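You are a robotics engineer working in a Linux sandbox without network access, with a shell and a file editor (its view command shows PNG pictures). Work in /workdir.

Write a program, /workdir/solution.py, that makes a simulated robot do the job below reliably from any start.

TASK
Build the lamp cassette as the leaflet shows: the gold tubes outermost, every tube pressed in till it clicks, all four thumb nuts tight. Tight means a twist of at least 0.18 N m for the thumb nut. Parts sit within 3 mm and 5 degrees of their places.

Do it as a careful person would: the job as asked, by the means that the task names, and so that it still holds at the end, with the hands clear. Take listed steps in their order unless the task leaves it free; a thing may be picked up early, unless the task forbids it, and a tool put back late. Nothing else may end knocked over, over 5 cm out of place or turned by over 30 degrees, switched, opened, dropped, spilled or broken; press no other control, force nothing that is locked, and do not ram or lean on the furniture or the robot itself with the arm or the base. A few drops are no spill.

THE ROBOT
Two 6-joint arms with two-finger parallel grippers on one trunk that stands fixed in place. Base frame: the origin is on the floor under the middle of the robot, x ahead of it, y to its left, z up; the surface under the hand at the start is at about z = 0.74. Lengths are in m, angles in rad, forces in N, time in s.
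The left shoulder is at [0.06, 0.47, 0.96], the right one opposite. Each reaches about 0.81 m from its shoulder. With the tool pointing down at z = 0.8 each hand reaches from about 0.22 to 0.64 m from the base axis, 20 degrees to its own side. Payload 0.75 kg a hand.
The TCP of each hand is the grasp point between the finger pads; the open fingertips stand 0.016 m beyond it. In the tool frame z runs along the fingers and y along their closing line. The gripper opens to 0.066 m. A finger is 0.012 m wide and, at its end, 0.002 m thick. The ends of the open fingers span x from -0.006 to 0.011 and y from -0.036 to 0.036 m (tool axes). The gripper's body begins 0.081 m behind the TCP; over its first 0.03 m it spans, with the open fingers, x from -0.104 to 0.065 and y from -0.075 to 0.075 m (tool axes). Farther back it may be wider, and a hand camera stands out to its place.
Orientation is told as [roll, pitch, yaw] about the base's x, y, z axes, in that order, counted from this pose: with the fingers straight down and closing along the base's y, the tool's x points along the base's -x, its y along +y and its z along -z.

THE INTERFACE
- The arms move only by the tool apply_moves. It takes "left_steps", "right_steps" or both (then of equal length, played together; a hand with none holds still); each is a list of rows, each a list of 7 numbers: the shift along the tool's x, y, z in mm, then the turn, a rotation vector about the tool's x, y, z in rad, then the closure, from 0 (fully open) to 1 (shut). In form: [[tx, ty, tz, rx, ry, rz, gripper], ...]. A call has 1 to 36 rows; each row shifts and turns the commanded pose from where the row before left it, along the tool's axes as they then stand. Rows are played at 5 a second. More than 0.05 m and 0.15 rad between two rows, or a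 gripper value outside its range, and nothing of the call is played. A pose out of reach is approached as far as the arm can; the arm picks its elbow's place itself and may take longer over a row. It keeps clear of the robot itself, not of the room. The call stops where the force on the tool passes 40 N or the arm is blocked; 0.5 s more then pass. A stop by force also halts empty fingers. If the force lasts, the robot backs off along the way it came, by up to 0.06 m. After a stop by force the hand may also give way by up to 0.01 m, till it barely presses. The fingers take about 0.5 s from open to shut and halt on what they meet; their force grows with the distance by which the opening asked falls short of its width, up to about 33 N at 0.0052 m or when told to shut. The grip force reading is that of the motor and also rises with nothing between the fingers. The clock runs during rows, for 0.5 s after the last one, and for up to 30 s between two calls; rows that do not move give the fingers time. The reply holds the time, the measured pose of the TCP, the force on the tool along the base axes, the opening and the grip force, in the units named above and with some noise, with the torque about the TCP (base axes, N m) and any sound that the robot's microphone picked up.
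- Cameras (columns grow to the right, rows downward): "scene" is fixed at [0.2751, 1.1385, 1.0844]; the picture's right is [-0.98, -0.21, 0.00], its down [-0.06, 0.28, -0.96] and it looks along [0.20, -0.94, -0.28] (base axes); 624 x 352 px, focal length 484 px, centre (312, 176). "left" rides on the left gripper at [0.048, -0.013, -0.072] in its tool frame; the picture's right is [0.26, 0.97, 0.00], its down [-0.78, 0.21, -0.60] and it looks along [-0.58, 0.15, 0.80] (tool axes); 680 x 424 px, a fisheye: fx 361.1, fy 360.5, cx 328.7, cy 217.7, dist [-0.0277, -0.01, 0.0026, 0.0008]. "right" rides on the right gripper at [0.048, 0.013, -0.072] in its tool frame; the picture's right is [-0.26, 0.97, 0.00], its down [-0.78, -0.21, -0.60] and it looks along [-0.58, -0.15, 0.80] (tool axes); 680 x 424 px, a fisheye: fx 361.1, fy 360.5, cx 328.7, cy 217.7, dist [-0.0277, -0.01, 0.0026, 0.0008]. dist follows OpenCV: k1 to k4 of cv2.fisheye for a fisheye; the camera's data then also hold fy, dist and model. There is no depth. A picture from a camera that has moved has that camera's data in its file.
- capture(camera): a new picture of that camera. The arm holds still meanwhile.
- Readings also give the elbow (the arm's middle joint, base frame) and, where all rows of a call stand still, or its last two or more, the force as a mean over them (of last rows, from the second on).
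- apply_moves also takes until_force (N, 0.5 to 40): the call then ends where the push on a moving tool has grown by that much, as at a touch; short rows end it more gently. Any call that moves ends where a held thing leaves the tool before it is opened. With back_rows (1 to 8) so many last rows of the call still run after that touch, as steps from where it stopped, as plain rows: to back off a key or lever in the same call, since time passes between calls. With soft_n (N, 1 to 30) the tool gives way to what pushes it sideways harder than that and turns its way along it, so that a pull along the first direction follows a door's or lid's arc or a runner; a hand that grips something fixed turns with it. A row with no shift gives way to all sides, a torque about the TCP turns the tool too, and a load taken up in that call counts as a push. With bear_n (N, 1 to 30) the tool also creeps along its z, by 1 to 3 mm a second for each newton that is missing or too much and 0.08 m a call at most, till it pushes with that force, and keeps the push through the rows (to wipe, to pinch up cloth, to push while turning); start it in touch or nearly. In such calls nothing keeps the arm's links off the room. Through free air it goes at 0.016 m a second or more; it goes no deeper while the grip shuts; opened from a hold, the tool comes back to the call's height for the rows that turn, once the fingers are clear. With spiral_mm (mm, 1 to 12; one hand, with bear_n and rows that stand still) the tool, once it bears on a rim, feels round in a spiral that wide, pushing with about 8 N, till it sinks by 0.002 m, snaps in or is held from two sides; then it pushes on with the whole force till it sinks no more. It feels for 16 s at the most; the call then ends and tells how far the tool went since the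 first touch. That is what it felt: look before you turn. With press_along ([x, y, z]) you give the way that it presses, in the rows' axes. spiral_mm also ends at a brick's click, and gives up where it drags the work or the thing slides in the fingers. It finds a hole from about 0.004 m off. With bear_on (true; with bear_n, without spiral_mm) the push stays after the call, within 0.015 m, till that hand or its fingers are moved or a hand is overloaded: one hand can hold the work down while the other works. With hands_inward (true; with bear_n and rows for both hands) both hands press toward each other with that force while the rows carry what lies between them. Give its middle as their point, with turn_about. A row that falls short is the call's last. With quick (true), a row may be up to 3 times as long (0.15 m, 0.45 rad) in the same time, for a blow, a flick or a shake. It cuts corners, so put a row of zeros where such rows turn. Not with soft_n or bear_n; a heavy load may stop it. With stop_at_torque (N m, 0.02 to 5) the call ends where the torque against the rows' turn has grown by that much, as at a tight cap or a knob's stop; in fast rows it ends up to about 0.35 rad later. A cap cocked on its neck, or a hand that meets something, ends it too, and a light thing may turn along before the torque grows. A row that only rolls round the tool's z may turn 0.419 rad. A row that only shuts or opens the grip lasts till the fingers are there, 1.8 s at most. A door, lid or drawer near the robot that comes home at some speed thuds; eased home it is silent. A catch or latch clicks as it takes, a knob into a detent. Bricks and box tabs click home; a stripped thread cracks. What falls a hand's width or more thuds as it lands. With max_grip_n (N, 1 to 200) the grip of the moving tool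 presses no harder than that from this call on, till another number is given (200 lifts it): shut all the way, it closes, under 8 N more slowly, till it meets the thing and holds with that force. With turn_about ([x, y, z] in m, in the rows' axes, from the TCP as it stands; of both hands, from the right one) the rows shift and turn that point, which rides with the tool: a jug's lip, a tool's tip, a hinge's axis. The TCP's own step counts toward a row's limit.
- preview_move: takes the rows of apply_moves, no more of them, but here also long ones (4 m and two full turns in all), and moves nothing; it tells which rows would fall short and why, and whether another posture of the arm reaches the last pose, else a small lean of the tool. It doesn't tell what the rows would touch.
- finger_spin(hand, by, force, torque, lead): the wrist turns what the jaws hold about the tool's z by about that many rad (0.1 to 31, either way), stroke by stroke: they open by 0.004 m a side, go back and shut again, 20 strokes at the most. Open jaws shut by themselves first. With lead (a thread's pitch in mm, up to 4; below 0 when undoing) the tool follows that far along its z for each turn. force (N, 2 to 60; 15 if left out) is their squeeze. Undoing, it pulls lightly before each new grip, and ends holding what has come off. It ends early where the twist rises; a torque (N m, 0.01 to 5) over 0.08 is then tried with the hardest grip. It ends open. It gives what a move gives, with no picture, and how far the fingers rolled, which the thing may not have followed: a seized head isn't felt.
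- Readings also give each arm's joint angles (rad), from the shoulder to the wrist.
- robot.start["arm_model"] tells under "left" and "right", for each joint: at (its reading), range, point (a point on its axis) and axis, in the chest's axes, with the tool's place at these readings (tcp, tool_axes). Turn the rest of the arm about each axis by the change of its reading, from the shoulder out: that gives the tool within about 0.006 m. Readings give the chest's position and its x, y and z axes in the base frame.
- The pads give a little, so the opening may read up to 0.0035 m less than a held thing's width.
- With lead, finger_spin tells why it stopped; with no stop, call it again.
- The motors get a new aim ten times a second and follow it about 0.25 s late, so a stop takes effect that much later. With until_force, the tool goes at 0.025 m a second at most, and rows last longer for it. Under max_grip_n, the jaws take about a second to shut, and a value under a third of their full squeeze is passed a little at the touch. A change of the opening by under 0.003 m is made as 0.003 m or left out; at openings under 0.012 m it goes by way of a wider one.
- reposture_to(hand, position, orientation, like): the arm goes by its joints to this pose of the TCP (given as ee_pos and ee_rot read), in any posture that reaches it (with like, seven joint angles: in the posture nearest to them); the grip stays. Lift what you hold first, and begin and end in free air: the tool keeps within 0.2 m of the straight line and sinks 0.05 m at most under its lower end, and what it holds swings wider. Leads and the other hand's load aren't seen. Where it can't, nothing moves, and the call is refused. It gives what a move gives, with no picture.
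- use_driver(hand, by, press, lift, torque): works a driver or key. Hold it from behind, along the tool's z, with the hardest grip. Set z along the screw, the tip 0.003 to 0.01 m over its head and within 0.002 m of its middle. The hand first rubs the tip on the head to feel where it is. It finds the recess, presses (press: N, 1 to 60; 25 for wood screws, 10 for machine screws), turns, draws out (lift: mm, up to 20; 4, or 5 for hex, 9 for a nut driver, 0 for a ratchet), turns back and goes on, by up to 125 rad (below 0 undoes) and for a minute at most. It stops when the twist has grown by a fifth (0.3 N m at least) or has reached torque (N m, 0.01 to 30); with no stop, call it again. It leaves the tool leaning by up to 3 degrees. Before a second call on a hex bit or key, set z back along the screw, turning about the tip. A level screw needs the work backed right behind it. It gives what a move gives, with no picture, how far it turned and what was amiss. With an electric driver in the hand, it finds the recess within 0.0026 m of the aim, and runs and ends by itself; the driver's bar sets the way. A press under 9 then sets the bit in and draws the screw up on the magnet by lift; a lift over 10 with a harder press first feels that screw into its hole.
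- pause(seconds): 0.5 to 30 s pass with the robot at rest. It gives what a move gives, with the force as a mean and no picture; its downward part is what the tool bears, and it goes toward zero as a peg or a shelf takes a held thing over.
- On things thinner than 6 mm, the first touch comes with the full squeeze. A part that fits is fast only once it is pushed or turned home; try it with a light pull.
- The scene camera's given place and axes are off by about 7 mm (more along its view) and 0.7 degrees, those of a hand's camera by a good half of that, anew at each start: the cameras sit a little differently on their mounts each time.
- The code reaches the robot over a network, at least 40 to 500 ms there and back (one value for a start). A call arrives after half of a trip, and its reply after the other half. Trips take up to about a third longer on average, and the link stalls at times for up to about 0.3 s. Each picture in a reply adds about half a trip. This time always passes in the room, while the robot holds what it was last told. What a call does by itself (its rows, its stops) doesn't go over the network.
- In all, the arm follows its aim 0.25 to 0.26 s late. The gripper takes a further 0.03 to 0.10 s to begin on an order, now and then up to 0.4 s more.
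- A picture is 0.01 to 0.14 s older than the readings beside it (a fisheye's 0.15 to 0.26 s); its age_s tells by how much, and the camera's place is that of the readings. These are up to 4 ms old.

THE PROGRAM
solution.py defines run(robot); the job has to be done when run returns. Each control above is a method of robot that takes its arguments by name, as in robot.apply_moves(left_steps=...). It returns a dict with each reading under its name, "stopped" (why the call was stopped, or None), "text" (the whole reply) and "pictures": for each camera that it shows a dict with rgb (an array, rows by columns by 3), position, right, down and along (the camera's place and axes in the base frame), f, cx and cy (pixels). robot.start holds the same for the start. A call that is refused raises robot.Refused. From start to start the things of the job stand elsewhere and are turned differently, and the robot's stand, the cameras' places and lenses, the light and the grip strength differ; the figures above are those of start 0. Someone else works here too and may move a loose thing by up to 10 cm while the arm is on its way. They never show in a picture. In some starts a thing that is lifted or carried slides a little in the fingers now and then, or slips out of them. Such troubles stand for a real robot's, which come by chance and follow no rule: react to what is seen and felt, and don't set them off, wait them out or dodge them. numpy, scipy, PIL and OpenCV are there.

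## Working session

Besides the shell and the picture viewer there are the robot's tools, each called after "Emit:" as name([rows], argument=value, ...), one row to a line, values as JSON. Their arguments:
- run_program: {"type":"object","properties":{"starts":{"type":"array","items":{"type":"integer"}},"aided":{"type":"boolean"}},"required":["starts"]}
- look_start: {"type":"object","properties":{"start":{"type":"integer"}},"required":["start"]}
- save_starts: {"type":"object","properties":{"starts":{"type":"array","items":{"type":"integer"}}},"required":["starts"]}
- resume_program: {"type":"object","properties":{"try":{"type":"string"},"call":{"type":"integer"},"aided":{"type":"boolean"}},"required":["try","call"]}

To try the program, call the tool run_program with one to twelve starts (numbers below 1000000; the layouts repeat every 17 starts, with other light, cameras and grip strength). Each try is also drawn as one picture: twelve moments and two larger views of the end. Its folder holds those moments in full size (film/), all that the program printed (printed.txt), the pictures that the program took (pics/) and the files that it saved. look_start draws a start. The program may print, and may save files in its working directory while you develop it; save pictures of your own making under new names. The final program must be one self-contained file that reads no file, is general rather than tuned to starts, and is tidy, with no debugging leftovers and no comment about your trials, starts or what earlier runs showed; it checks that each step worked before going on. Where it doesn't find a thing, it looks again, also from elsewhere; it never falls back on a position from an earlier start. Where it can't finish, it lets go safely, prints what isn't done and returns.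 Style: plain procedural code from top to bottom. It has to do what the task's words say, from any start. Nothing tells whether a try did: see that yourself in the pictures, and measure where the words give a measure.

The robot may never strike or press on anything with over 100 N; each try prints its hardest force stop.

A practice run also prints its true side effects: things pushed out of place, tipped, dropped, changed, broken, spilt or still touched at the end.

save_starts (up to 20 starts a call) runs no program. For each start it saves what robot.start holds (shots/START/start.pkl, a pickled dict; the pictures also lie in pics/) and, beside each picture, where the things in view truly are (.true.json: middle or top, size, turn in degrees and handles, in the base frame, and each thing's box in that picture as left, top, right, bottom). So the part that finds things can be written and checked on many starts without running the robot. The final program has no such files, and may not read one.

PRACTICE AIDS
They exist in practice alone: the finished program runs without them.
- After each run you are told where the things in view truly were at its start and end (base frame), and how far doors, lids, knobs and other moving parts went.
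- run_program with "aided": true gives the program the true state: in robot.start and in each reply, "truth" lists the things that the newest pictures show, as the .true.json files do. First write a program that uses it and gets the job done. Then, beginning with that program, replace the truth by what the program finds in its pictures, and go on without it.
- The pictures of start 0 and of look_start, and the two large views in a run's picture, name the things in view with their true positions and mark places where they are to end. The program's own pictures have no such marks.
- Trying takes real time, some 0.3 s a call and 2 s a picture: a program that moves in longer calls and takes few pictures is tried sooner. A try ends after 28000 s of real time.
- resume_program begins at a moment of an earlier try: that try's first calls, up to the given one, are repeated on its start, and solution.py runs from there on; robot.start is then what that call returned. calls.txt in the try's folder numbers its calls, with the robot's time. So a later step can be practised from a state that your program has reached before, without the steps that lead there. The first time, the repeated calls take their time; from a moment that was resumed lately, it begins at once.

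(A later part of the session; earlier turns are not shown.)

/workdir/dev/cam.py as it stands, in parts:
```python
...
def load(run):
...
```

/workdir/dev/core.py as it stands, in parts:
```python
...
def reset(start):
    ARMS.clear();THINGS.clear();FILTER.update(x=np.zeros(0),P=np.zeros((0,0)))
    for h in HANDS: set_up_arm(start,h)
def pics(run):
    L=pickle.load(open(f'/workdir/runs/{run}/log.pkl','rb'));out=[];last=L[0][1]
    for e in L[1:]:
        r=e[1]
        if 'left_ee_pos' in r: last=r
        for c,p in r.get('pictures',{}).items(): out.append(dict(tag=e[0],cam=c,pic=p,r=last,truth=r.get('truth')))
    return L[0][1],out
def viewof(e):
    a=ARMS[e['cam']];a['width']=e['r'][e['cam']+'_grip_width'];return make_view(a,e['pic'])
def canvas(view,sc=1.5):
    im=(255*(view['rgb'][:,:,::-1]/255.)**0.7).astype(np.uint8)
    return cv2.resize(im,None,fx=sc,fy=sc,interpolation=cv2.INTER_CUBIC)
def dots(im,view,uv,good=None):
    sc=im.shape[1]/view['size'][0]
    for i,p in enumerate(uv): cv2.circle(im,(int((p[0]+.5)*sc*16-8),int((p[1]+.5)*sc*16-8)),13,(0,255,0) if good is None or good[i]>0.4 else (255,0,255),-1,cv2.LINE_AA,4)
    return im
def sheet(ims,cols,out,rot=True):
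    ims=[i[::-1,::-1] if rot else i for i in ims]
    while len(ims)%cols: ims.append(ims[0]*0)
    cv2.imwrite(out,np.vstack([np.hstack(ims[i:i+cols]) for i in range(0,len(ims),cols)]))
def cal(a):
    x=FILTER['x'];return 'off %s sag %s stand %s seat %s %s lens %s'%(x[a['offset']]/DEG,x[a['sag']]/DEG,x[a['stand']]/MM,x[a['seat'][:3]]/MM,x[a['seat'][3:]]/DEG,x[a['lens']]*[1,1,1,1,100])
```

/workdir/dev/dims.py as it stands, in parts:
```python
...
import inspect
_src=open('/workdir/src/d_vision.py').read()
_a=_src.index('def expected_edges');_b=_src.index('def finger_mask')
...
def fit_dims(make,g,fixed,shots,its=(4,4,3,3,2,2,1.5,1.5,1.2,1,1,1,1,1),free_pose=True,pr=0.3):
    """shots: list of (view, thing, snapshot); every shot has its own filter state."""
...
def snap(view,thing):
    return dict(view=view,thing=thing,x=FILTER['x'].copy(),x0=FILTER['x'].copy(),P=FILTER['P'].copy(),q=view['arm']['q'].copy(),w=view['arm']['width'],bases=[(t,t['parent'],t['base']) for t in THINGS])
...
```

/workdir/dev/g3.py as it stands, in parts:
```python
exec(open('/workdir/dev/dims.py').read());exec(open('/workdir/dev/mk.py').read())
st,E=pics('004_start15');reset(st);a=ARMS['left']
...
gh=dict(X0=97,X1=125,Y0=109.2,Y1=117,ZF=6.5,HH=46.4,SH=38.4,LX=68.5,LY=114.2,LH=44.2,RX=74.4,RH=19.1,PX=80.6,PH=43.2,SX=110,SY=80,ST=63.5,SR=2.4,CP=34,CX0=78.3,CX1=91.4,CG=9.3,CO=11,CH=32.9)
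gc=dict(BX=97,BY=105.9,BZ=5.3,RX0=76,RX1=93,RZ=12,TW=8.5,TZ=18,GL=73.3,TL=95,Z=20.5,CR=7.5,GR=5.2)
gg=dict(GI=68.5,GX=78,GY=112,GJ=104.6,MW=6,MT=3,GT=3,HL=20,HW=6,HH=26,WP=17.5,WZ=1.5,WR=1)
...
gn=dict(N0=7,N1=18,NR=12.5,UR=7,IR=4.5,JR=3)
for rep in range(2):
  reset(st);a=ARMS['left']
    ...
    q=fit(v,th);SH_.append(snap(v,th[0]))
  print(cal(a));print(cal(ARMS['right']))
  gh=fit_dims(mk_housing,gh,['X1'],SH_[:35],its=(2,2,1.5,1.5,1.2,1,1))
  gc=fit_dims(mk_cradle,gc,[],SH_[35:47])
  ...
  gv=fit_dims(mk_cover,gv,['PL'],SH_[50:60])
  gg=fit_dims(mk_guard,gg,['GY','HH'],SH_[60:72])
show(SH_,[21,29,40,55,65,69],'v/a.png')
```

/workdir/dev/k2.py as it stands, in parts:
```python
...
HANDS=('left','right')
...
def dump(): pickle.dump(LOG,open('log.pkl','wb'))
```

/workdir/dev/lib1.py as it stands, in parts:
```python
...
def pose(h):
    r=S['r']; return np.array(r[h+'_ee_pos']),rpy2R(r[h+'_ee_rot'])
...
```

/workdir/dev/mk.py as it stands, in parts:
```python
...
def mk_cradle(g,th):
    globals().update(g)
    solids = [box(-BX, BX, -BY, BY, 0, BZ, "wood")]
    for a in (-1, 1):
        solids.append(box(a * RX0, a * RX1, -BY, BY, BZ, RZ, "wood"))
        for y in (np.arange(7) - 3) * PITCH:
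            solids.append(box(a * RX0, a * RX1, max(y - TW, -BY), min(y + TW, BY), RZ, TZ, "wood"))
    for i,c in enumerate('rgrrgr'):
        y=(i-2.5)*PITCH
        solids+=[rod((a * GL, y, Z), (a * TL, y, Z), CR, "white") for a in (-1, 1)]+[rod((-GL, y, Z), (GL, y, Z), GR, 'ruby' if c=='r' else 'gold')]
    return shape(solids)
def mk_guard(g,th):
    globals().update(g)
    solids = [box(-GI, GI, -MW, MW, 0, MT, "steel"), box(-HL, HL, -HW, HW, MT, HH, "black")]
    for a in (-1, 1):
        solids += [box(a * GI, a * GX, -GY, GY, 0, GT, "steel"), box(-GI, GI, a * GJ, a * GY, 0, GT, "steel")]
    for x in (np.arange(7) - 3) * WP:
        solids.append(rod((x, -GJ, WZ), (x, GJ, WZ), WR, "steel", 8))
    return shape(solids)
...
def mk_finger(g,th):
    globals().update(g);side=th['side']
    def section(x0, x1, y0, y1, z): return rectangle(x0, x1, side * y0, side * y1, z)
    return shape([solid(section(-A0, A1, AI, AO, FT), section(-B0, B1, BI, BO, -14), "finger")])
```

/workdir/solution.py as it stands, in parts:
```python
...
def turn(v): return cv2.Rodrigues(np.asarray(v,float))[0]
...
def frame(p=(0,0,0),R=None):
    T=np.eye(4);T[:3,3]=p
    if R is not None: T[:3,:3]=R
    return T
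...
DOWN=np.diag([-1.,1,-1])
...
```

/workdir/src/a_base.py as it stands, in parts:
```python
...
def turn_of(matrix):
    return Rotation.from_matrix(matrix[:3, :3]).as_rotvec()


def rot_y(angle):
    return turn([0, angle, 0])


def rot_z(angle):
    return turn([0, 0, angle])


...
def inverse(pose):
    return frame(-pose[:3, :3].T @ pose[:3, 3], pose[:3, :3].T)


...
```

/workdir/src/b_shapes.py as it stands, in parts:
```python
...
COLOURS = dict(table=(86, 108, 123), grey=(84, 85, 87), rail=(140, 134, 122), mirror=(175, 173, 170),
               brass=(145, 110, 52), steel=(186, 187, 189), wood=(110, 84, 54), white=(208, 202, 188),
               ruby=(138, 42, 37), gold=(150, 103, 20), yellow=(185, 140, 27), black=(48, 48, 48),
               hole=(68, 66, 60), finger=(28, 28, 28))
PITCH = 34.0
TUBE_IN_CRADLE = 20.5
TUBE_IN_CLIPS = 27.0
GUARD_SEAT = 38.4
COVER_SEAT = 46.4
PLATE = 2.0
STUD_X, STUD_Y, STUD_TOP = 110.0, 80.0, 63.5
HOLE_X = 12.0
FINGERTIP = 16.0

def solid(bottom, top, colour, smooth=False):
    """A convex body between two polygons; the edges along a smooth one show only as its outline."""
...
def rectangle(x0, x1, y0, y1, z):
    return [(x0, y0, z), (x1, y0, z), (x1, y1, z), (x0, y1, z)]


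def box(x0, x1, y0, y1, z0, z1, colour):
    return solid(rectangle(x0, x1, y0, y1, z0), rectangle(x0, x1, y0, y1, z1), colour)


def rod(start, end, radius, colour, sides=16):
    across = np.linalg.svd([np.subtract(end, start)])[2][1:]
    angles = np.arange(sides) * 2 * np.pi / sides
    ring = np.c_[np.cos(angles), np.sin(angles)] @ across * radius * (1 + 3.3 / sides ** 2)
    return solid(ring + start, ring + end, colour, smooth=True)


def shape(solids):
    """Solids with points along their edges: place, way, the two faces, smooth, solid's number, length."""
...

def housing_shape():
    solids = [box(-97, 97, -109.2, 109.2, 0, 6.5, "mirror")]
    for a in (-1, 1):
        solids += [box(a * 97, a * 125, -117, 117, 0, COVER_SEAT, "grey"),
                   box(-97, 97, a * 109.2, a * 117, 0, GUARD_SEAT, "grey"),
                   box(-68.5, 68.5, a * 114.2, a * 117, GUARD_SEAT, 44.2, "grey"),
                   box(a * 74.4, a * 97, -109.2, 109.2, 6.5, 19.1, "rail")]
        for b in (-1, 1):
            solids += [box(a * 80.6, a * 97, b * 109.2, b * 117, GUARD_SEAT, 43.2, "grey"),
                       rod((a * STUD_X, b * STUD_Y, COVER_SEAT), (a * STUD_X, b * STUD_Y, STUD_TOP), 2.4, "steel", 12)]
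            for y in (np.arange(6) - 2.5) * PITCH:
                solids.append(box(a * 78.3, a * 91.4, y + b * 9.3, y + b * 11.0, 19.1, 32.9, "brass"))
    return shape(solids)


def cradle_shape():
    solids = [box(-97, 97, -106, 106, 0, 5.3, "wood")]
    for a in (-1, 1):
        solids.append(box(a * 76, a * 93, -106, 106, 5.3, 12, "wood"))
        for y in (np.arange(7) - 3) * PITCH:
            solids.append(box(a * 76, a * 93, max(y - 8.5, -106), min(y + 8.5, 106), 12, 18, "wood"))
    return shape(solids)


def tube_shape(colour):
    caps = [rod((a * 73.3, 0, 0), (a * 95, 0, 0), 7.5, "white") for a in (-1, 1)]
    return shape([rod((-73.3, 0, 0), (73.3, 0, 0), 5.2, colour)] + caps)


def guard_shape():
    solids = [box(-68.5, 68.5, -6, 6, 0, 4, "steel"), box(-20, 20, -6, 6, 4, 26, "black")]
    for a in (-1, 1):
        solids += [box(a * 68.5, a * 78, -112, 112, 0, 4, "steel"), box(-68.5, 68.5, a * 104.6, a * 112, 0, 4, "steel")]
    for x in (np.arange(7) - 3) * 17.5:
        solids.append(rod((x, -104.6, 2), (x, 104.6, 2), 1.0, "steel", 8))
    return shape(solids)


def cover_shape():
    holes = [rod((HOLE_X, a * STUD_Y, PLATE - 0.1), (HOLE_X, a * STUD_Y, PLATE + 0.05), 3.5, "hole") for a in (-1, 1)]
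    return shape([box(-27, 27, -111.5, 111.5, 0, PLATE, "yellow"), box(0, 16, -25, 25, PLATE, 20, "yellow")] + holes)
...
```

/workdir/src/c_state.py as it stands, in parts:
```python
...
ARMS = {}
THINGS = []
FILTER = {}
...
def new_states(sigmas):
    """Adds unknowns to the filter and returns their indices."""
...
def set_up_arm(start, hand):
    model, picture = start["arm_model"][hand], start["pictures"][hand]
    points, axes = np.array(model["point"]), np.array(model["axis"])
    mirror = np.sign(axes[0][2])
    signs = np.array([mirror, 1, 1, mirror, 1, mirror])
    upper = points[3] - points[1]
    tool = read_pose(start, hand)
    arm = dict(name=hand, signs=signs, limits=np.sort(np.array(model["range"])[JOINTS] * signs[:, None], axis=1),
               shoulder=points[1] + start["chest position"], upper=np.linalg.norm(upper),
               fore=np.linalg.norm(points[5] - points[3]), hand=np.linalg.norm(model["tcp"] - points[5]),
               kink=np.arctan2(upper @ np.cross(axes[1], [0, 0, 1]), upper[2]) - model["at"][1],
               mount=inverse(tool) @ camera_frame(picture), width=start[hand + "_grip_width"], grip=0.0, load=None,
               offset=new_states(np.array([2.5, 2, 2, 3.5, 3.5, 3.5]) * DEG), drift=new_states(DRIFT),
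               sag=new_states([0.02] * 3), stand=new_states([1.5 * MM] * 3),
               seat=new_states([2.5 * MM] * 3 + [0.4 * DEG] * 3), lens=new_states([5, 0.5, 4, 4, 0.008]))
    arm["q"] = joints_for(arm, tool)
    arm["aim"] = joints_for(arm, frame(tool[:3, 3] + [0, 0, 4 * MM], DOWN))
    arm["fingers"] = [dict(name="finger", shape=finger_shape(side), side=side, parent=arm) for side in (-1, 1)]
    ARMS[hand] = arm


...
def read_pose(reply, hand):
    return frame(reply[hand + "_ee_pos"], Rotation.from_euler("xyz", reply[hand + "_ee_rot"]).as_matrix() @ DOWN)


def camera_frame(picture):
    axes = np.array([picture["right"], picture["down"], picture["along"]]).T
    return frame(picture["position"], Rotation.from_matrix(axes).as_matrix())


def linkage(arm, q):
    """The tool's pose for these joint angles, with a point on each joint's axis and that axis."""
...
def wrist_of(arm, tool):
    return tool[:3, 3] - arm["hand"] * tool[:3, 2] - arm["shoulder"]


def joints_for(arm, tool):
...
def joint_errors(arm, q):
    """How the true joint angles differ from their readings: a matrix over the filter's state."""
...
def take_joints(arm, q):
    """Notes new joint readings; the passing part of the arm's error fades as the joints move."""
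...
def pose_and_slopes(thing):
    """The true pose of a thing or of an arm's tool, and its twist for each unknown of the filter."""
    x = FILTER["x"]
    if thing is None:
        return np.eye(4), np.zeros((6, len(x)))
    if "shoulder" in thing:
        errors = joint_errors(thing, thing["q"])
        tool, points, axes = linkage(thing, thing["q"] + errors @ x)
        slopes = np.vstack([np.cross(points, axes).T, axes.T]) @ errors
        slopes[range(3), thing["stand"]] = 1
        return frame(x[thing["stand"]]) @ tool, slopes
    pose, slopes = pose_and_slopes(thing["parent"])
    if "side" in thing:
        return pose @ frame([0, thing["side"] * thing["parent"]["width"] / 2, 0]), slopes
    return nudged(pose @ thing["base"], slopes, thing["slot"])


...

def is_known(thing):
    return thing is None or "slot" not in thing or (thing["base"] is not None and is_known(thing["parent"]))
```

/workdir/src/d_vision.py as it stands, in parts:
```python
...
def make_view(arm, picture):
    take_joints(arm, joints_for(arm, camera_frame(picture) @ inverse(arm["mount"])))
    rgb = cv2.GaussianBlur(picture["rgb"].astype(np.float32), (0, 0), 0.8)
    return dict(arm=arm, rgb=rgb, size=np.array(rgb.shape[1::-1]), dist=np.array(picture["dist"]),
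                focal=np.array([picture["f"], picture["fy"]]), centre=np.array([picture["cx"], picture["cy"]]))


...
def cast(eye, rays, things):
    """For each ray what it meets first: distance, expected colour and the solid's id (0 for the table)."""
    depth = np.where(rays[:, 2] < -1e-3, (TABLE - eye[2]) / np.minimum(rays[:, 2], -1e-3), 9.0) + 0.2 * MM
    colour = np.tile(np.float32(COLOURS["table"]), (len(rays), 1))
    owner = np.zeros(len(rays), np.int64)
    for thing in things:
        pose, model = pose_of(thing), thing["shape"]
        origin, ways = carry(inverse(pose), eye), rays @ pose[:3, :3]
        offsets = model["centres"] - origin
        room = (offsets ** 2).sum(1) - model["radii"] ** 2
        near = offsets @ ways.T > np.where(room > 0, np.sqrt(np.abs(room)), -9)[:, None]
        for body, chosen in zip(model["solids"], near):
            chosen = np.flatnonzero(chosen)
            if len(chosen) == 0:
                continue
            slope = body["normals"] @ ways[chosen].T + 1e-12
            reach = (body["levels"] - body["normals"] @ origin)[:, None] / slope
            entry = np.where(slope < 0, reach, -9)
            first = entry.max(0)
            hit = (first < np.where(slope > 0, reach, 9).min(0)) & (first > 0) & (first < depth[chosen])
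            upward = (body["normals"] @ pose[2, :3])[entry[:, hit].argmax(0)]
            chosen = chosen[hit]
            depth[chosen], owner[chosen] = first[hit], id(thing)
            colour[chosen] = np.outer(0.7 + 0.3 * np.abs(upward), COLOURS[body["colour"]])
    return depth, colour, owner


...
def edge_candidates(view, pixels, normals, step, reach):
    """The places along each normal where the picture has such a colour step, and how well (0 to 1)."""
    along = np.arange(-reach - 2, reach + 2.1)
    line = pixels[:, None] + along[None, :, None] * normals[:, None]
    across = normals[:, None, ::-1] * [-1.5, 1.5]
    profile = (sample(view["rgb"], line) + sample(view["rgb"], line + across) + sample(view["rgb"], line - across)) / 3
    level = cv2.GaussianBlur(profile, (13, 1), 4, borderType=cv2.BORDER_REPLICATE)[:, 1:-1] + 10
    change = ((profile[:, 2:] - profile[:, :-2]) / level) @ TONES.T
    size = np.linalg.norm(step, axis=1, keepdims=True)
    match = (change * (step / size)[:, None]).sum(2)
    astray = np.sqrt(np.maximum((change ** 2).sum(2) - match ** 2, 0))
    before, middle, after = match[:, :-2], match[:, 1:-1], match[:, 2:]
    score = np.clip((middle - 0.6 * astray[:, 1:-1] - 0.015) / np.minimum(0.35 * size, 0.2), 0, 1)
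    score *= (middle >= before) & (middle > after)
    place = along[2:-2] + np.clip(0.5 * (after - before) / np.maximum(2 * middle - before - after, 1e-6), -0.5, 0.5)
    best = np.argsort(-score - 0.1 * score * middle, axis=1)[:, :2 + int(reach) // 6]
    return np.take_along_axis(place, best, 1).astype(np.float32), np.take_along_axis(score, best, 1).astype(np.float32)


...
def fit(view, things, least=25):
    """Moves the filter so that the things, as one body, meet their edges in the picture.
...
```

View /workdir/v/a.png

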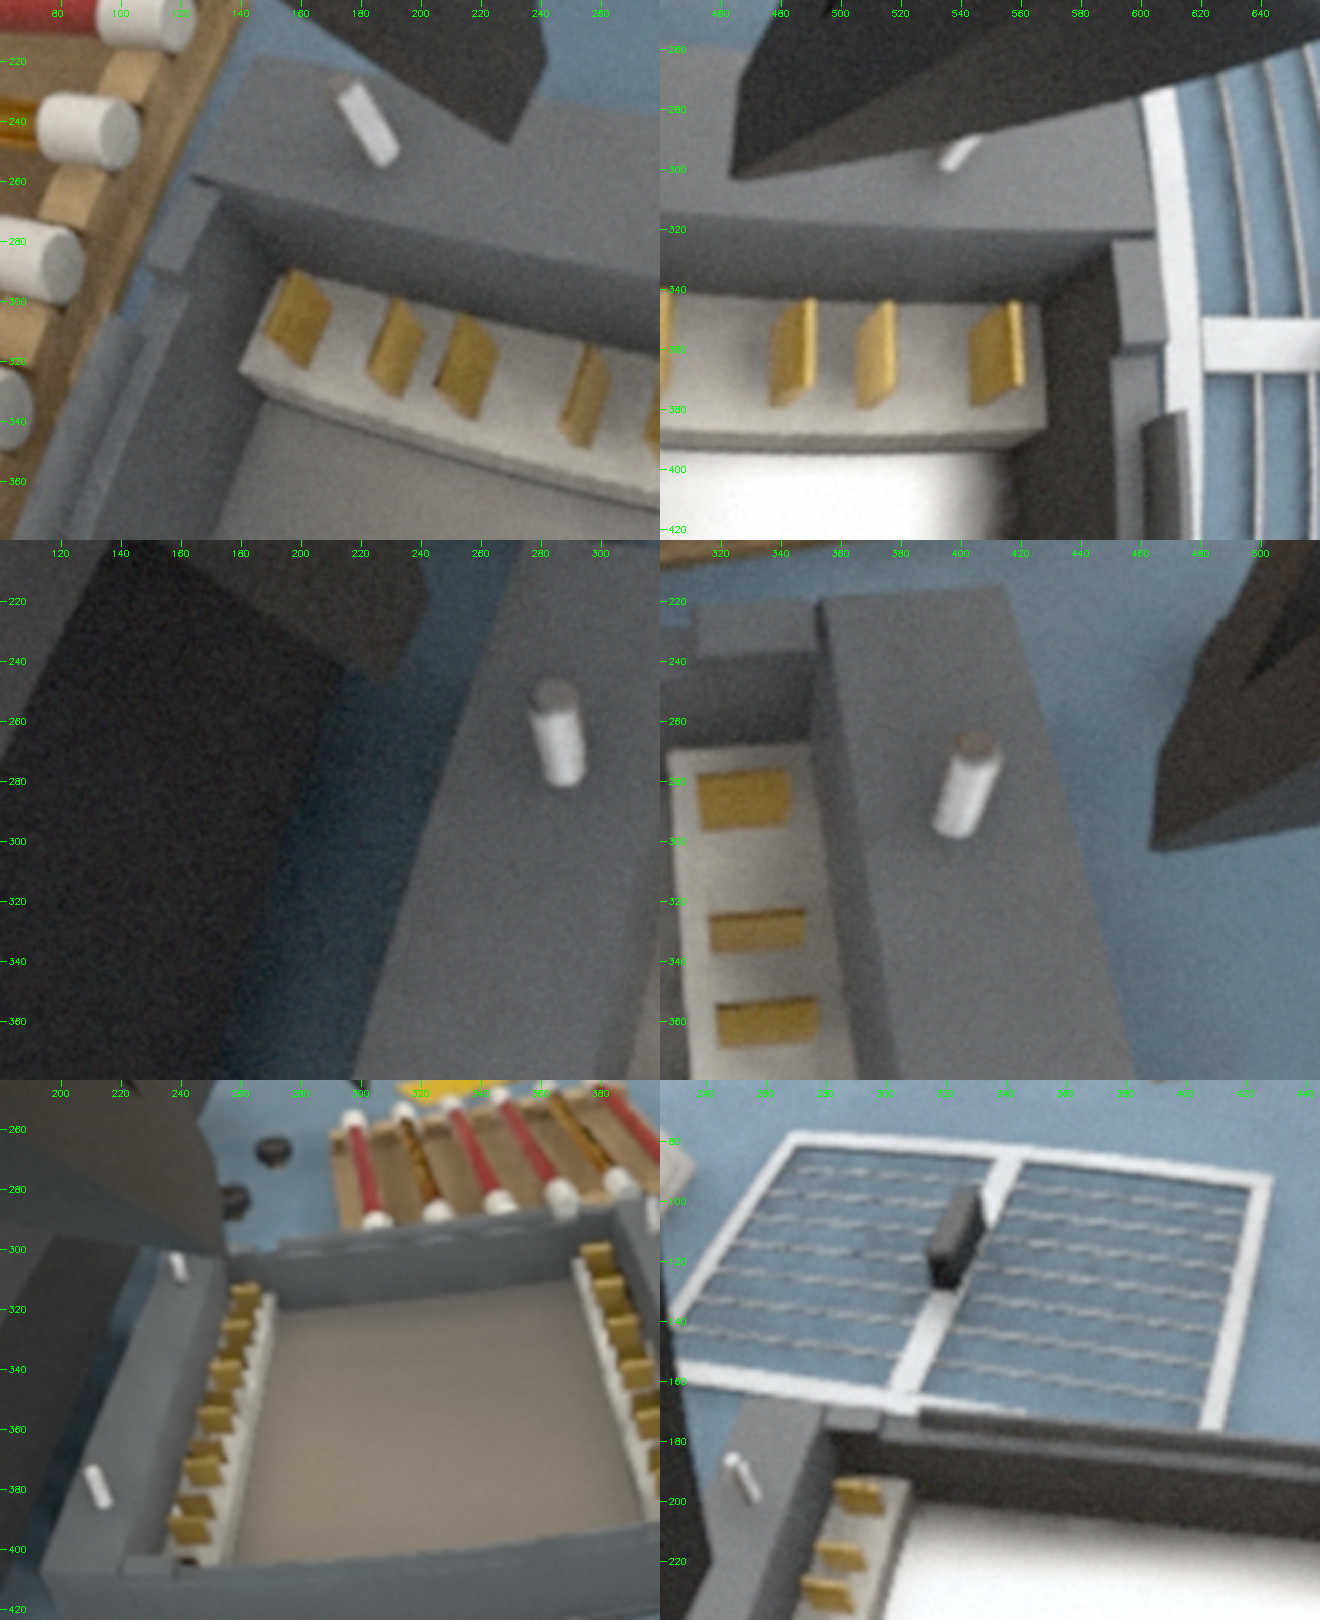

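```bash
cd /workdir; python3 - <<'EOF'
s=open('src/b_shapes.py').read()
s=s.replace('brass=(145, 110, 52)','brass=(122, 92, 40)').replace('gold=(150, 103, 20)','gold=(130, 88, 16)')
s=s.replace('PITCH = 34.0','METALS = ("brass", "steel", "gold")\nPITCH = 34.0')
open('src/b_shapes.py','w').write(s)
s=open('src/d_vision.py').read()
s=s.replace('''            colour[chosen] = np.outer(0.7 + 0.3 * np.abs(upward), COLOURS[body["colour"]])''','''            shade = 0 if body["colour"] in METALS else 0.3
            colour[chosen] = np.outer(1 - shade * (1 - np.abs(upward)), COLOURS[body["colour"]])''')
s=s.replace('''    astray = np.sqrt(np.maximum((change ** 2).sum(2) - match ** 2, 0))''','''    astray = np.linalg.norm((change - match[..., None] * (step / size)[:, None]) * [0.4, 1, 1], axis=2)''')
s=s.replace('(middle - 0.6 * astray[:, 1:-1] - 0.015) / np.minimum(0.35 * size, 0.2)','(middle - 0.6 * astray[:, 1:-1] - 0.015) / np.minimum(0.25 * size, 0.15)')
open('src/d_vision.py','w').write(s)
s=open('dev/mk.py').read()
s=s.replace('''        solids.append(box(a * RX0, a * RX1, -BY, BY, BZ, RZ, "wood"))\n''','').replace('min(y + TW, BY), RZ, TZ','min(y + TW, BY), BZ, TZ')
s=s.replace('-MW, MW, 0, MT','-MW, MW, GT-0.5, GT').replace('HW, MT, HH','HW, GT, HH').replace('GY, 0, GT','GY, GT-0.5, GT')
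open('dev/mk.py','w').write(s)
s=open('dev/g3.py').read()
s=s.replace('RZ=12,','').replace('MT=3,','').replace("['GY','HH']","['GY','GT']").replace('BZ=5.3','BZ=8').replace('BY=105.9','BY=104').replace('TZ=18','TZ=19').replace("['X1']","['CP']").replace('LH=44.2','LH=47').replace('range(2)','range(3)')
s=s.replace("  print(cal(a));print(cal(ARMS['right']))\n","  if rep<2: import io,contextlib;sys.stdout=io.StringIO()\n  else: sys.stdout=sys.__stdout__\n  print(cal(a));print(cal(ARMS['right']))\n")
s+="pickle.dump((gh,gc,gn,gv,gg),open('d/dims.pkl','wb'))\n"
open('dev/g3.py','w').write(s)
EOF
cat > dev/g4.py <<'EOF'
exec(open('/workdir/dev/dims.py').read());exec(open('/workdir/dev/mk.py').read())
g=dict(A0=5,A1=5,AI=0,AO=2,FT=16,B0=13,B1=13,BI=1,BO=12)
st,E=pics('008_start15')
for rep in range(3):
  shots=[]
  reset(st)
  for e in E[:14]:
    a=ARMS[e['cam']]
    for f in a['fingers']: f['shape']=mk_finger(g,f)
    v=viewof(e);q=fit(v,a['fingers']);
    for f in a['fingers']: shots.append(snap(v,f))
  for h in HANDS: print(cal(ARMS[h])[-80:])
  for s in shots: s['x']=FILTER['x'].copy();s['x0']=s['x'].copy();s['P']=FILTER['P']
  g=fit_dims(mk_finger,g,['FT'],shots,its=(8,8,6,6,4,4,3,3,2,2,1.5,1.5),pr=0.02)
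ims=[]
for i in (0,2,5,7):
    im=canvas(shots[2*i]['view'],2)
    for s in shots[2*i:2*i+2]: dots(im,s['view'],s['px'],s['vt'])
    ims.append(im[200:700,300:1100])
sheet(ims,2,'v/a.png')
EOF
export OMP_NUM_THREADS=1; (python3 dev/g3.py > d/g3.txt &) ; python3 dev/g4.py; sleep 45; cat d/g3.txt; python3 dev/g4.py > /dev/null
```

```text
eat [ 0.23 -0.46  6.86] [-0.85 -0.38 -0.22] lens [-3.7   0.16  4.83 -4.84 -1.89]
eat [ 3.41 -0.61  6.68] [-0.44  0.43  0.69] lens [-3.02 -0.01 -6.24 -2.77 -1.23]
A0=4.6(0.2), A1=5.3(0.1), AI=-0.2(0.1), AO=1.0(0.2), B0=13.6(0.4), B1=12.5(0.1), BI=2.5(0.2), BO=13.2(0.3) | quality [1.   1.   1.   1.   1.   1.   1.   1.   1.   1.   1.   1.   1.   0.65 0.86 0.43 0.9  0.27 0.96 0.45 1.   0.48 1.   0.5  1.   0.59 0.71 0.71]
eat [-0.65 -0.29  6.7 ] [-0.8  -0.17 -0.21] lens [-4.83  0.3   2.84 -4.73 -1.58]
eat [ 4.98 -0.3   5.15] [-0.46  0.2   0.91] lens [-2.31  0.28 -2.97 -2.4  -1.05]
A0=4.6(0.2), A1=5.3(0.1), AI=-0.1(0.1), AO=1.0(0.2), B0=14.3(0.3), B1=12.2(0.1), BI=2.8(0.1), BO=13.8(0.3) | quality [0.98 1.   1.   1.   1.   1.   1.   1.   1.   1.   1.   0.98 1.   0.61 0.86 0.43 0.9  0.34 0.96 0.38 1.   0.5  1.   0.43 1.   0.65 0.67 0.94]
eat [-0.91  0.05  5.56] [-0.67 -0.15 -0.13] lens [-1.7   0.33  2.02 -4.31 -1.11]
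] seat [4.83 0.34 4.51] [-0.35  0.21  0.8 ] lens [-0.98  0.32 -3.46 -0.74 -0.86]
A0=4.6(0.2), A1=5.4(0.1), AI=-0.0(0.1), AO=1.1(0.2), B0=14.3(0.3), B1=12.1(0.1), BI=2.8(0.1), BO=13.9(0.3) | quality [0.98 1.   1.   1.   1.   1.   1.   1.   1.   1.   1.   0.98 1.   0.61 0.86 0.47 0.9  0.3  0.96 0.43 1.   0.5  1.   0.43 1.   0.64 0.67 0.82]
```

View /workdir/v/a.png

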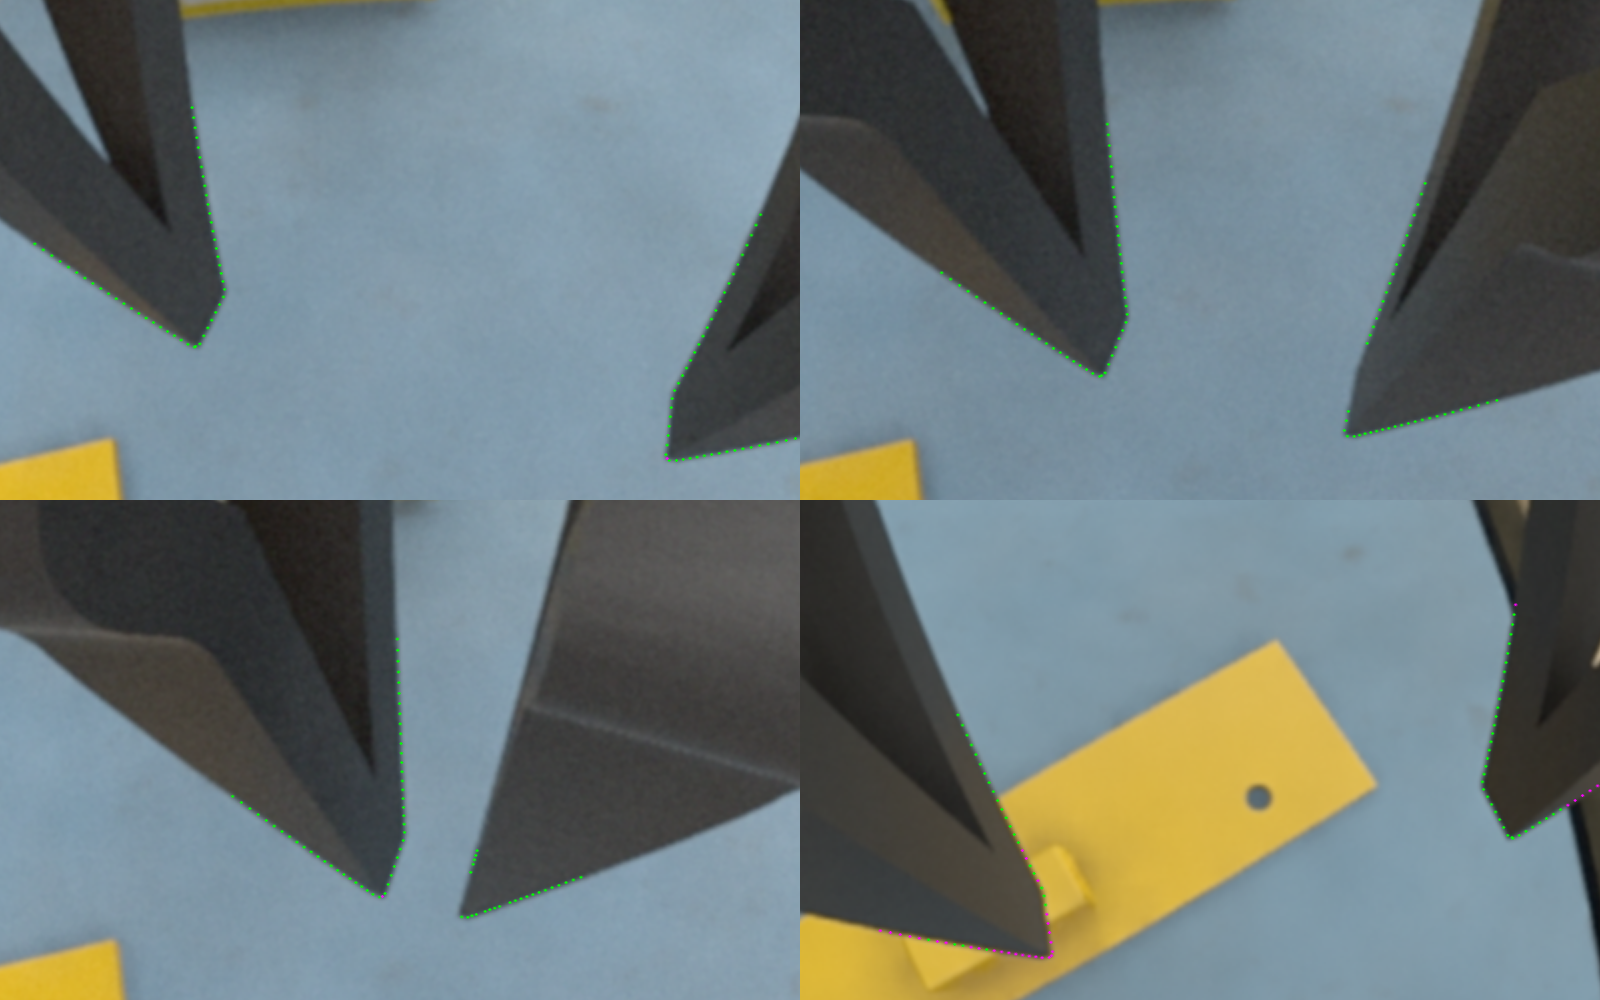

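```bash
cd /workdir; cat d/g3.txt; cat > dev/g5.py <<'EOF'
exec(open('/workdir/dev/dims.py').read());exec(open('/workdir/dev/mk.py').read())
g=dict(A0=4.6,A1=5.4,AI=0,AO=1.1,FT=16,B0=14.3,B1=12.1,BI=2.8,BO=13.9)
R=[]
for s in range(17):
    st=pickle.load(open(f'shots/{s}/start.pkl','rb'));reset(st)
    for h in HANDS:
        a=ARMS[h]
        for f in a['fingers']: f['shape']=mk_finger(g,f)
        FILTER['P'][a['seat'][:3],a['seat'][:3]]=0.005**2
        v=make_view(a,st['pictures'][h]);q=fit(v,a['fingers'])
        R.append(np.r_[q,FILTER['x'][a['seat'][:3]]/MM])
R=np.array(R);print(R.T)
for k in (R[::2],R[1::2],R):
    k=k[k[:,0]>0.6];print(len(k),k.mean(0),k.std(0))
EOF
export OMP_NUM_THREADS=1; python3 dev/g5.py
```

```text
off [-1.68  0.71 -0.38  5.24 -2.09  2.42] sag [ 0.63 -1.19  0.55] stand [-5.12 -3.61  0.  ] seat [-0.11 -0.55  2.62] [-0.17  0.06  0.06] lens [-1.26 -0.15  0.66 -1.61 -0.08]
off [-0.49  0.63 -0.78  0.86  0.94 -7.8 ] sag [-0.1   0.18 -0.01] stand [0.29 0.53 0.44] seat [ 5.25  0.   -0.92] [0.02 0.34 0.08] lens [ 2.28 -0.41  2.1   2.54  0.21]
X0=96.5(0.0), X1=124.5(0.1), Y0=108.5(0.0), Y1=116.7(0.1), ZF=7.9(0.1), HH=46.7(0.1), SH=39.5(0.1), LX=67.8(0.1), LY=113.6(0.1), LH=47.9(0.1), RX=73.7(0.0), RH=20.5(0.1), PX=79.2(0.1), PH=45.0(0.1), SX=109.6(0.1), SY=79.7(0.1), ST=63.5(0.2), SR=2.4(0.0), CX0=78.6(0.0), CX1=91.1(0.1), CG=8.7(0.0), CO=11.4(0.0), CH=31.3(0.1) | quality [0.8  0.78 0.78 0.81 0.81 0.86 0.77 0.77 0.79 0.81 0.8  0.83 0.79 0.79 0.78 0.79 0.77 0.74 0.79 0.81 0.84 0.82 0.81 0.7  0.69 0.71 0.72 0.68 0.62 0.7  0.64 0.63 0.62 0.52 0.7 ]
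BX=96.1(0.2), BY=103.6(0.1), BZ=8.1(0.2), RX0=74.9(0.1), RX1=92.0(0.1), TW=8.9(0.0), TZ=19.2(0.2), GL=72.7(0.1), TL=94.6(0.1), Z=20.7(0.1), CR=7.9(0.0), GR=5.7(0.0) | quality [0.88 0.85 0.92 0.84 0.87 0.8  0.89 0.87 0.92 0.87 0.92 0.89]
N0=7.5(0.3), NR=12.8(0.1), UR=7.0(1.8), IR=4.5(0.1), JR=2.7(0.1) | quality [0.86 0.88 0.84]
PW=27.2(0.0), PT=1.1(0.2), H0=-1.4(0.1), H1=17.2(0.2), HL=27.5(0.4), HH=23.6(0.5), OX=12.2(0.1), OY=79.7(0.1), OR=2.9(0.1) | quality [0.91 0.88 0.82 0.77 0.86 0.83 0.91 0.87 0.84 0.81]
GI=68.4(0.0), GX=78.1(0.1), GJ=104.3(0.1), MW=5.7(0.0), HL=19.2(0.1), HW=5.5(0.1), HH=24.7(0.3), WP=17.0(0.0), WZ=2.3(0.1), WR=1.0(0.0) | quality [0.99 0.94 0.98 0.97 0.97 0.92 0.99 0.96 0.95 0.96 0.93 0.96]
[[ 0.93  0.99  0.92  0.92  0.89  0.95  0.98  0.94  0.93  0.99  0.95  0.96  0.98  0.96  0.97  0.96  0.97  0.99  0.94  0.98  0.93  0.96  0.95  1.    0.94  0.98  0.84  0.97  0.86  1.    0.95  0.91
   0.94  0.88]
 [-3.8  -1.84  0.13  2.27 -2.28  1.17  1.14  3.08 -0.51 -0.61 -4.72 -0.94 -2.57 -0.91 -0.66 -2.35 -1.35 -0.77 -1.78 -0.32 -2.82  1.84 -1.21 -2.25  0.31  1.46 -2.56  1.46 -0.61  2.97 -1.44  5.9
   1.09  0.45]
 [ 2.81  3.87  3.8   3.68  4.68 -0.77  0.02 -2.34  1.08 -0.1  -0.38  0.33  0.19 -4.14 -2.86 -1.78 -0.85  0.51  2.43  0.63  0.55  0.91  4.18  0.84 -0.69  0.48  3.93 -0.64 -0.36 -2.13  0.46  0.54
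   0.71  1.08]
 [ 0.3   1.24  3.52  6.14 -3.98  2.78  2.78  2.17 -6.17  2.78  4.29  0.23 -0.93 -3.25  6.71  6.78  2.14  2.58 -3.01  2.73  1.26 -2.23 -4.78  5.52  3.92  2.5  -9.41  0.2   4.18  5.52  3.75  3.51
   7.61  3.8 ]]
17 [ 0.93 -1.39  1.16  0.72] [0.04 1.58 2.06 4.61]
17 [0.96 0.62 0.06 2.53] [0.03 2.14 1.94 2.66]
34 [ 0.95 -0.38  0.61  1.62] [0.04 2.13 2.07 3.87]
```

```bash
cd /workdir; python3 - <<'EOF'
s=open('src/b_shapes.py').read()
a=s.index('def housing_shape')
s=s[:a]+'''def housing_shape():
    solids = [box(-97, 97, -109, 109, 0, 7, "mirror")]
    for a in (-1, 1):
        solids += [box(a * 97, a * 125, -117.2, 117.2, 0, COVER_SEAT, "grey"),
                   box(-97, 97, a * 109, a * 117.2, 0, GUARD_SEAT, "grey"),
                   box(-68, 68, a * 114, a * 117.2, GUARD_SEAT, 47.2, "grey"),
                   box(a * 74, a * 97, -109, 109, 7, 19.8, "rail")]
        for b in (-1, 1):
            solids += [box(a * 79.5, a * 97, b * 109, b * 117.2, GUARD_SEAT, 44.3, "grey"),
                       rod((a * STUD_X, b * STUD_Y, COVER_SEAT), (a * STUD_X, b * STUD_Y, STUD_TOP), 2.4, "steel", 12)]
            for y in (np.arange(6) - 2.5) * PITCH:
                solids.append(box(a * 78.9, a * 91.4, y + b * 8.8, y + b * 11.4, 19.8, 31, "brass"))
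    return shape(solids)


def cradle_shape():
    solids = [box(-96.5, 96.5, -104, 104, 0, 8, "wood")]
    for a in (-1, 1):
        for y in (np.arange(7) - 3) * PITCH:
            solids.append(box(a * 75, a * 92.2, max(y - 8.9, -104), min(y + 8.9, 104), 8, 19.2, "wood"))
    return shape(solids)


def tube_shape(colour):
    caps = [rod((a * 73, 0, 0), (a * 95, 0, 0), 7.9, "white") for a in (-1, 1)]
    return shape([rod((-73, 0, 0), (73, 0, 0), 5.7, colour)] + caps)


def guard_shape():
    solids = [box(-68.4, 68.4, -5.7, 5.7, 2.5, 3, "steel"), box(-19.3, 19.3, -5.5, 5.5, 3, 25, "black")]
    for a in (-1, 1):
        solids += [box(a * 68.4, a * 78.1, -112, 112, 2.5, 3, "steel"),
                   box(-68.4, 68.4, a * 104.3, a * 112, 2.5, 3, "steel")]
    for x in (np.arange(7) - 3) * 17.0:
        solids.append(rod((x, -104.3, 2), (x, 104.3, 2), 1.0, "steel", 8))
    return shape(solids)


def cover_shape():
    holes = [rod((HOLE_X, a * STUD_Y, PLATE - 0.1), (HOLE_X, a * STUD_Y, PLATE + 0.05), 2.9, "hole") for a in (-1, 1)]
    return shape([box(-27.1, 27.1, -111.7, 111.7, 0, PLATE, "yellow"), box(0, 16, -26, 26, PLATE, 20, "yellow")] + holes)


def nut_shape():
    return shape([rod((0, 0, 7.5), (0, 0, 18), 12.7, "black", 24), rod((0, 0, 0), (0, 0, 7.5), 7, "black"),
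                  rod((0, 0, 17.9), (0, 0, 18.05), 4.5, "brass"), rod((0, 0, 17.9), (0, 0, 18.1), 2.7, "finger")])


def finger_shape(side):
    """A finger with its pad at y = 0: the tapering end, and a hull round the rest."""
    sections = [(-4.4, 5.6, 0, 1.1, FINGERTIP), (-14.1, 12.3, 2.8, 13.9, -15), (-23, 18.5, 5.3, 25.5, -42),
                (-30, 27, 6.2, 34, -52), (-30, 27, 8.8, 36, -80)]
    rings = [rectangle(x0, x1, side * y0, side * y1, z) for x0, x1, y0, y1, z in sections]
    return shape([solid(lower, upper, "finger") for lower, upper in zip(rings, rings[1:])])


'''
s=s.replace('TUBE_IN_CRADLE = 20.5','TUBE_IN_CRADLE = 20.7').replace('GUARD_SEAT = 38.4','GUARD_SEAT = 38.9').replace('COVER_SEAT = 46.4','COVER_SEAT = 46.1').replace('PLATE = 2.0','PLATE = 1.5').replace('HOLE_X = 12.0','HOLE_X = 12.1').replace('FINGERTIP = 16.0','FINGERTIP = 15.0').replace('TUBE_IN_CLIPS = 27.0','TUBE_IN_CLIPS = 27.7')
open('src/b_shapes.py','w').write(s)
s=open('src/c_state.py').read()
s=s.replace('stand=new_states([1.5 * MM] * 3)','stand=new_states([3 * MM, 3 * MM, 2 * MM])').replace('[2.5 * MM] * 3 + [0.4 * DEG] * 3','[2.5 * MM, 2.5 * MM, 3.5 * MM] + [0.4 * DEG] * 3')
s=s.replace('''def is_known''','''def constrain(slopes, gaps, sigmas):
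    """A Kalman update: quantities with these slopes are larger by the gaps than the filter has them."""
    P = FILTER["P"]
    gain = np.linalg.solve(slopes @ P @ slopes.T + np.diag(np.square(sigmas)), slopes @ P).T
    FILTER["x"] = FILTER["x"] + gain @ gaps
    P = P - gain @ slopes @ P
    FILTER["P"] = (P + P.T) / 2


def point_slopes(slopes, point):
    return slopes[:3] + np.cross(slopes[3:].T, point).T


def remember():
    return FILTER["x"].copy(), FILTER["P"].copy(), [(thing["parent"], thing["base"]) for thing in THINGS]


def recall(memory):
    FILTER.update(x=memory[0].copy(), P=memory[1].copy())
    for thing, (parent, base) in zip(THINGS, memory[2]):
        thing.update(parent=parent, base=base)


def is_known''')
open('src/c_state.py','w').write(s)
s=open('src/d_vision.py').read()
s=s.replace('''    take_joints(arm, joints_for(arm, camera_frame(picture) @ inverse(arm["mount"])))
''','''    take_joints(arm, joints_for(arm, camera_frame(picture) @ inverse(arm["mount"])))
''').replace('return dict(arm=arm, rgb=rgb,','return dict(arm=arm, q=arm["q"], rgb=rgb,')
open('src/d_vision.py','w').write(s)
EOF
cat > src/f_motion.py <<'EOF'
# ---------------------------------------------------------------- moving the arms

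SESSION = {}
OPENING = 0.066
STIFFNESS = np.array([150.0, 115.0, 130.0, 50.0, 50.0, 50.0])


def lags(arm, q):
    """By how much each joint's reading exceeds its aim while it is rising, and while it is falling."""
    reach = np.hypot(*wrist_of(arm, linkage(arm, q)[0])[:2])
    return np.array([-2.5, 2, -7, -3, -5, -2.5]) * 1e-3, np.array([2.5, 8 + 75 * reach, 10, 3, 2, 2.5]) * 1e-3


def note(reply):
    SESSION["reply"] = reply
    for hand, arm in ARMS.items():
        arm["width"] = reply[hand + "_grip_width"]
        take_joints(arm, joints_for(arm, read_pose(reply, hand)))
    return reply


def rows_between(arm, start, end, grip, pace):
    """Rows that take the commanded pose straight through joint space, at a share of the greatest speed."""
    count = max(1, int(np.abs(end - start).max() / 0.3))
    while True:
        poses = [linkage(arm, q)[0] for q in np.linspace(start, end, count + 1)]
        steps = [inverse(a) @ b for a, b in zip(poses, poses[1:])]
        rows = np.array([np.r_[step[:3, 3] / MM, turn_of(step), grip] for step in steps])
        excess = max(np.linalg.norm(rows[:, :3], axis=1).max() / 48 / pace, np.linalg.norm(rows[:, 3:6], axis=1).max() / 0.145)
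        if excess <= 1:
            return rows.tolist()
        count = max(count + 1, int(count * excess))


def play(arm, aims, rest=0, pace=1.0, **options):
    """Commands the joint aims one after the other, then some rows that stand still. False if it was cut short."""
    rows = []
    for aim in aims:
        rows += rows_between(arm, arm["aim"], aim, arm["grip"], pace)
        arm["aim"] = np.array(aim)
    rows += [[0.0] * 6 + [arm["grip"]]] * rest
    for first in range(0, len(rows), 36):
        reply = note(SESSION["robot"].apply_moves(**{arm["name"] + "_steps": rows[first:first + 36]}, **options))
        if reply["stopped"] or "out of reach" in reply["text"]:
            arm["aim"] = arm["q"] - np.mean(lags(arm, arm["q"]), 0)
            return False
    return True


def aim_for(arm, start, goal):
    """The aim that brings each joint to its goal against friction, or leaves it at rest where it is there."""
    rising, falling = lags(arm, goal)
    way = np.sign(goal - start) * (np.abs(goal - start) > 0.0008)
    return goal - (rising + falling) / 2 + way * (falling - rising) / 2 * 0.9


def follow(arm, goals, rest=0, pace=1.0, **options):
    """Takes the joints through free air to these readings in turn."""
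    aims, start = [], arm["q"]
    for goal in goals:
        aims.append(aim_for(arm, start, goal))
        before, start = start, goal
    done = play(arm, aims, rest, pace, **options)
    if done:
        rising, falling = lags(arm, arm["q"])
        moved = arm["q"] - before
        lag = np.where((moved > 0.002) & (goal > before), rising,
                       np.where((moved < -0.002) & (goal < before), falling, np.clip(arm["q"] - arm["aim"], rising, falling)))
        arm["aim"] = arm["q"] - lag
    return done


def readings_for(arm, tool):
    """The joint readings at which the tool truly stands in this pose."""
    q = joints_for(arm, frame(-FILTER["x"][arm["stand"]]) @ tool)
    return q - joint_errors(arm, q) @ FILTER["x"]


def tool_at(place, yaw=0.0, lean=0.0):
    """The tool pointing down, turned by yaw, its fingers leaning away from its camera by lean."""
    return frame(place, rot_z(yaw) @ rot_y(-lean) @ DOWN)


def set_opening(arm, width, **options):
    arm["grip"] = float(np.clip(1 - width / OPENING, 0, 1))
    return play(arm, [], 1, **options)


def look(arm):
    return make_view(arm, SESSION["robot"].capture(camera=arm["name"])["pictures"][arm["name"]])


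def set_up(robot):
    SESSION.update(robot=robot, reply=robot.start)
    FILTER.update(x=np.zeros(0), P=np.zeros((0, 0)))
    THINGS.clear()
    for hand in HANDS:
        set_up_arm(robot.start, hand)


EOF
cat > dev/wrap.py <<'EOF'
import pickle as _pk,traceback as _tb,zlib as _z
np.set_printoptions(precision=2,suppress=True,linewidth=200)
LOG=[];TAG=['']
def _extra(r): return [l for l in r['text'].split('\n') if l and not l.startswith(('time','left_','right_','chest','left joints allow','right joints allow'))]
class _Proxy:
    def __init__(s,robot): s.r=robot;s.start=robot.start;s.Refused=robot.Refused;LOG.append(('start',robot.start,None))
    def __getattr__(s,n):
        def f(**k):
            r=getattr(s.r,n)(**k);LOG.append((TAG[0],r,(n,k)))
            if n!='capture' and (_extra(r) or r['stopped']): print('   [%d t=%.0f %s]'%(len(LOG)-1,r['time'],n),r['stopped'] or '',' | '.join(_extra(r)))
            return r
        return f
def say(*a): print('[%d t=%.0f]'%(len(LOG)-1,SESSION['reply']['time']),*a)
_run=run
def run(robot):
    try: _run(_Proxy(robot))
    except Exception: print(_tb.format_exc())
    _pk.dump(LOG,open('log.pkl','wb'))
EOF
cat > build.sh <<'EOF'
#!/bin/bash
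# build.sh [experiment.py]: development build with logging
cd /workdir; cat src/[a-y]_*.py ${1:-src/z_run.py} dev/wrap.py > solution.py; python3 -m py_compile solution.py
EOF
chmod +x build.sh; mkdir -p x; cat > x/survey.py <<'EOF'
def run(robot):
    set_up(robot);L,R=ARMS['left'],ARMS['right']
    for arm,ys in((R,(-0.05,-0.22,-0.42)),(L,(0.08,0.26,0.44,0.62))):
        for y in ys:
            q=readings_for(arm,tool_at([0.27,y,1.02],0,-10*DEG));TAG[0]='S'
            follow(arm,[q],1);e=(arm['q']-q)*1000
            follow(arm,[q],1);say(e,(arm['q']-q)*1000)
            look(arm)
EOF
./build.sh x/survey.py
```

```text
(no output)
```

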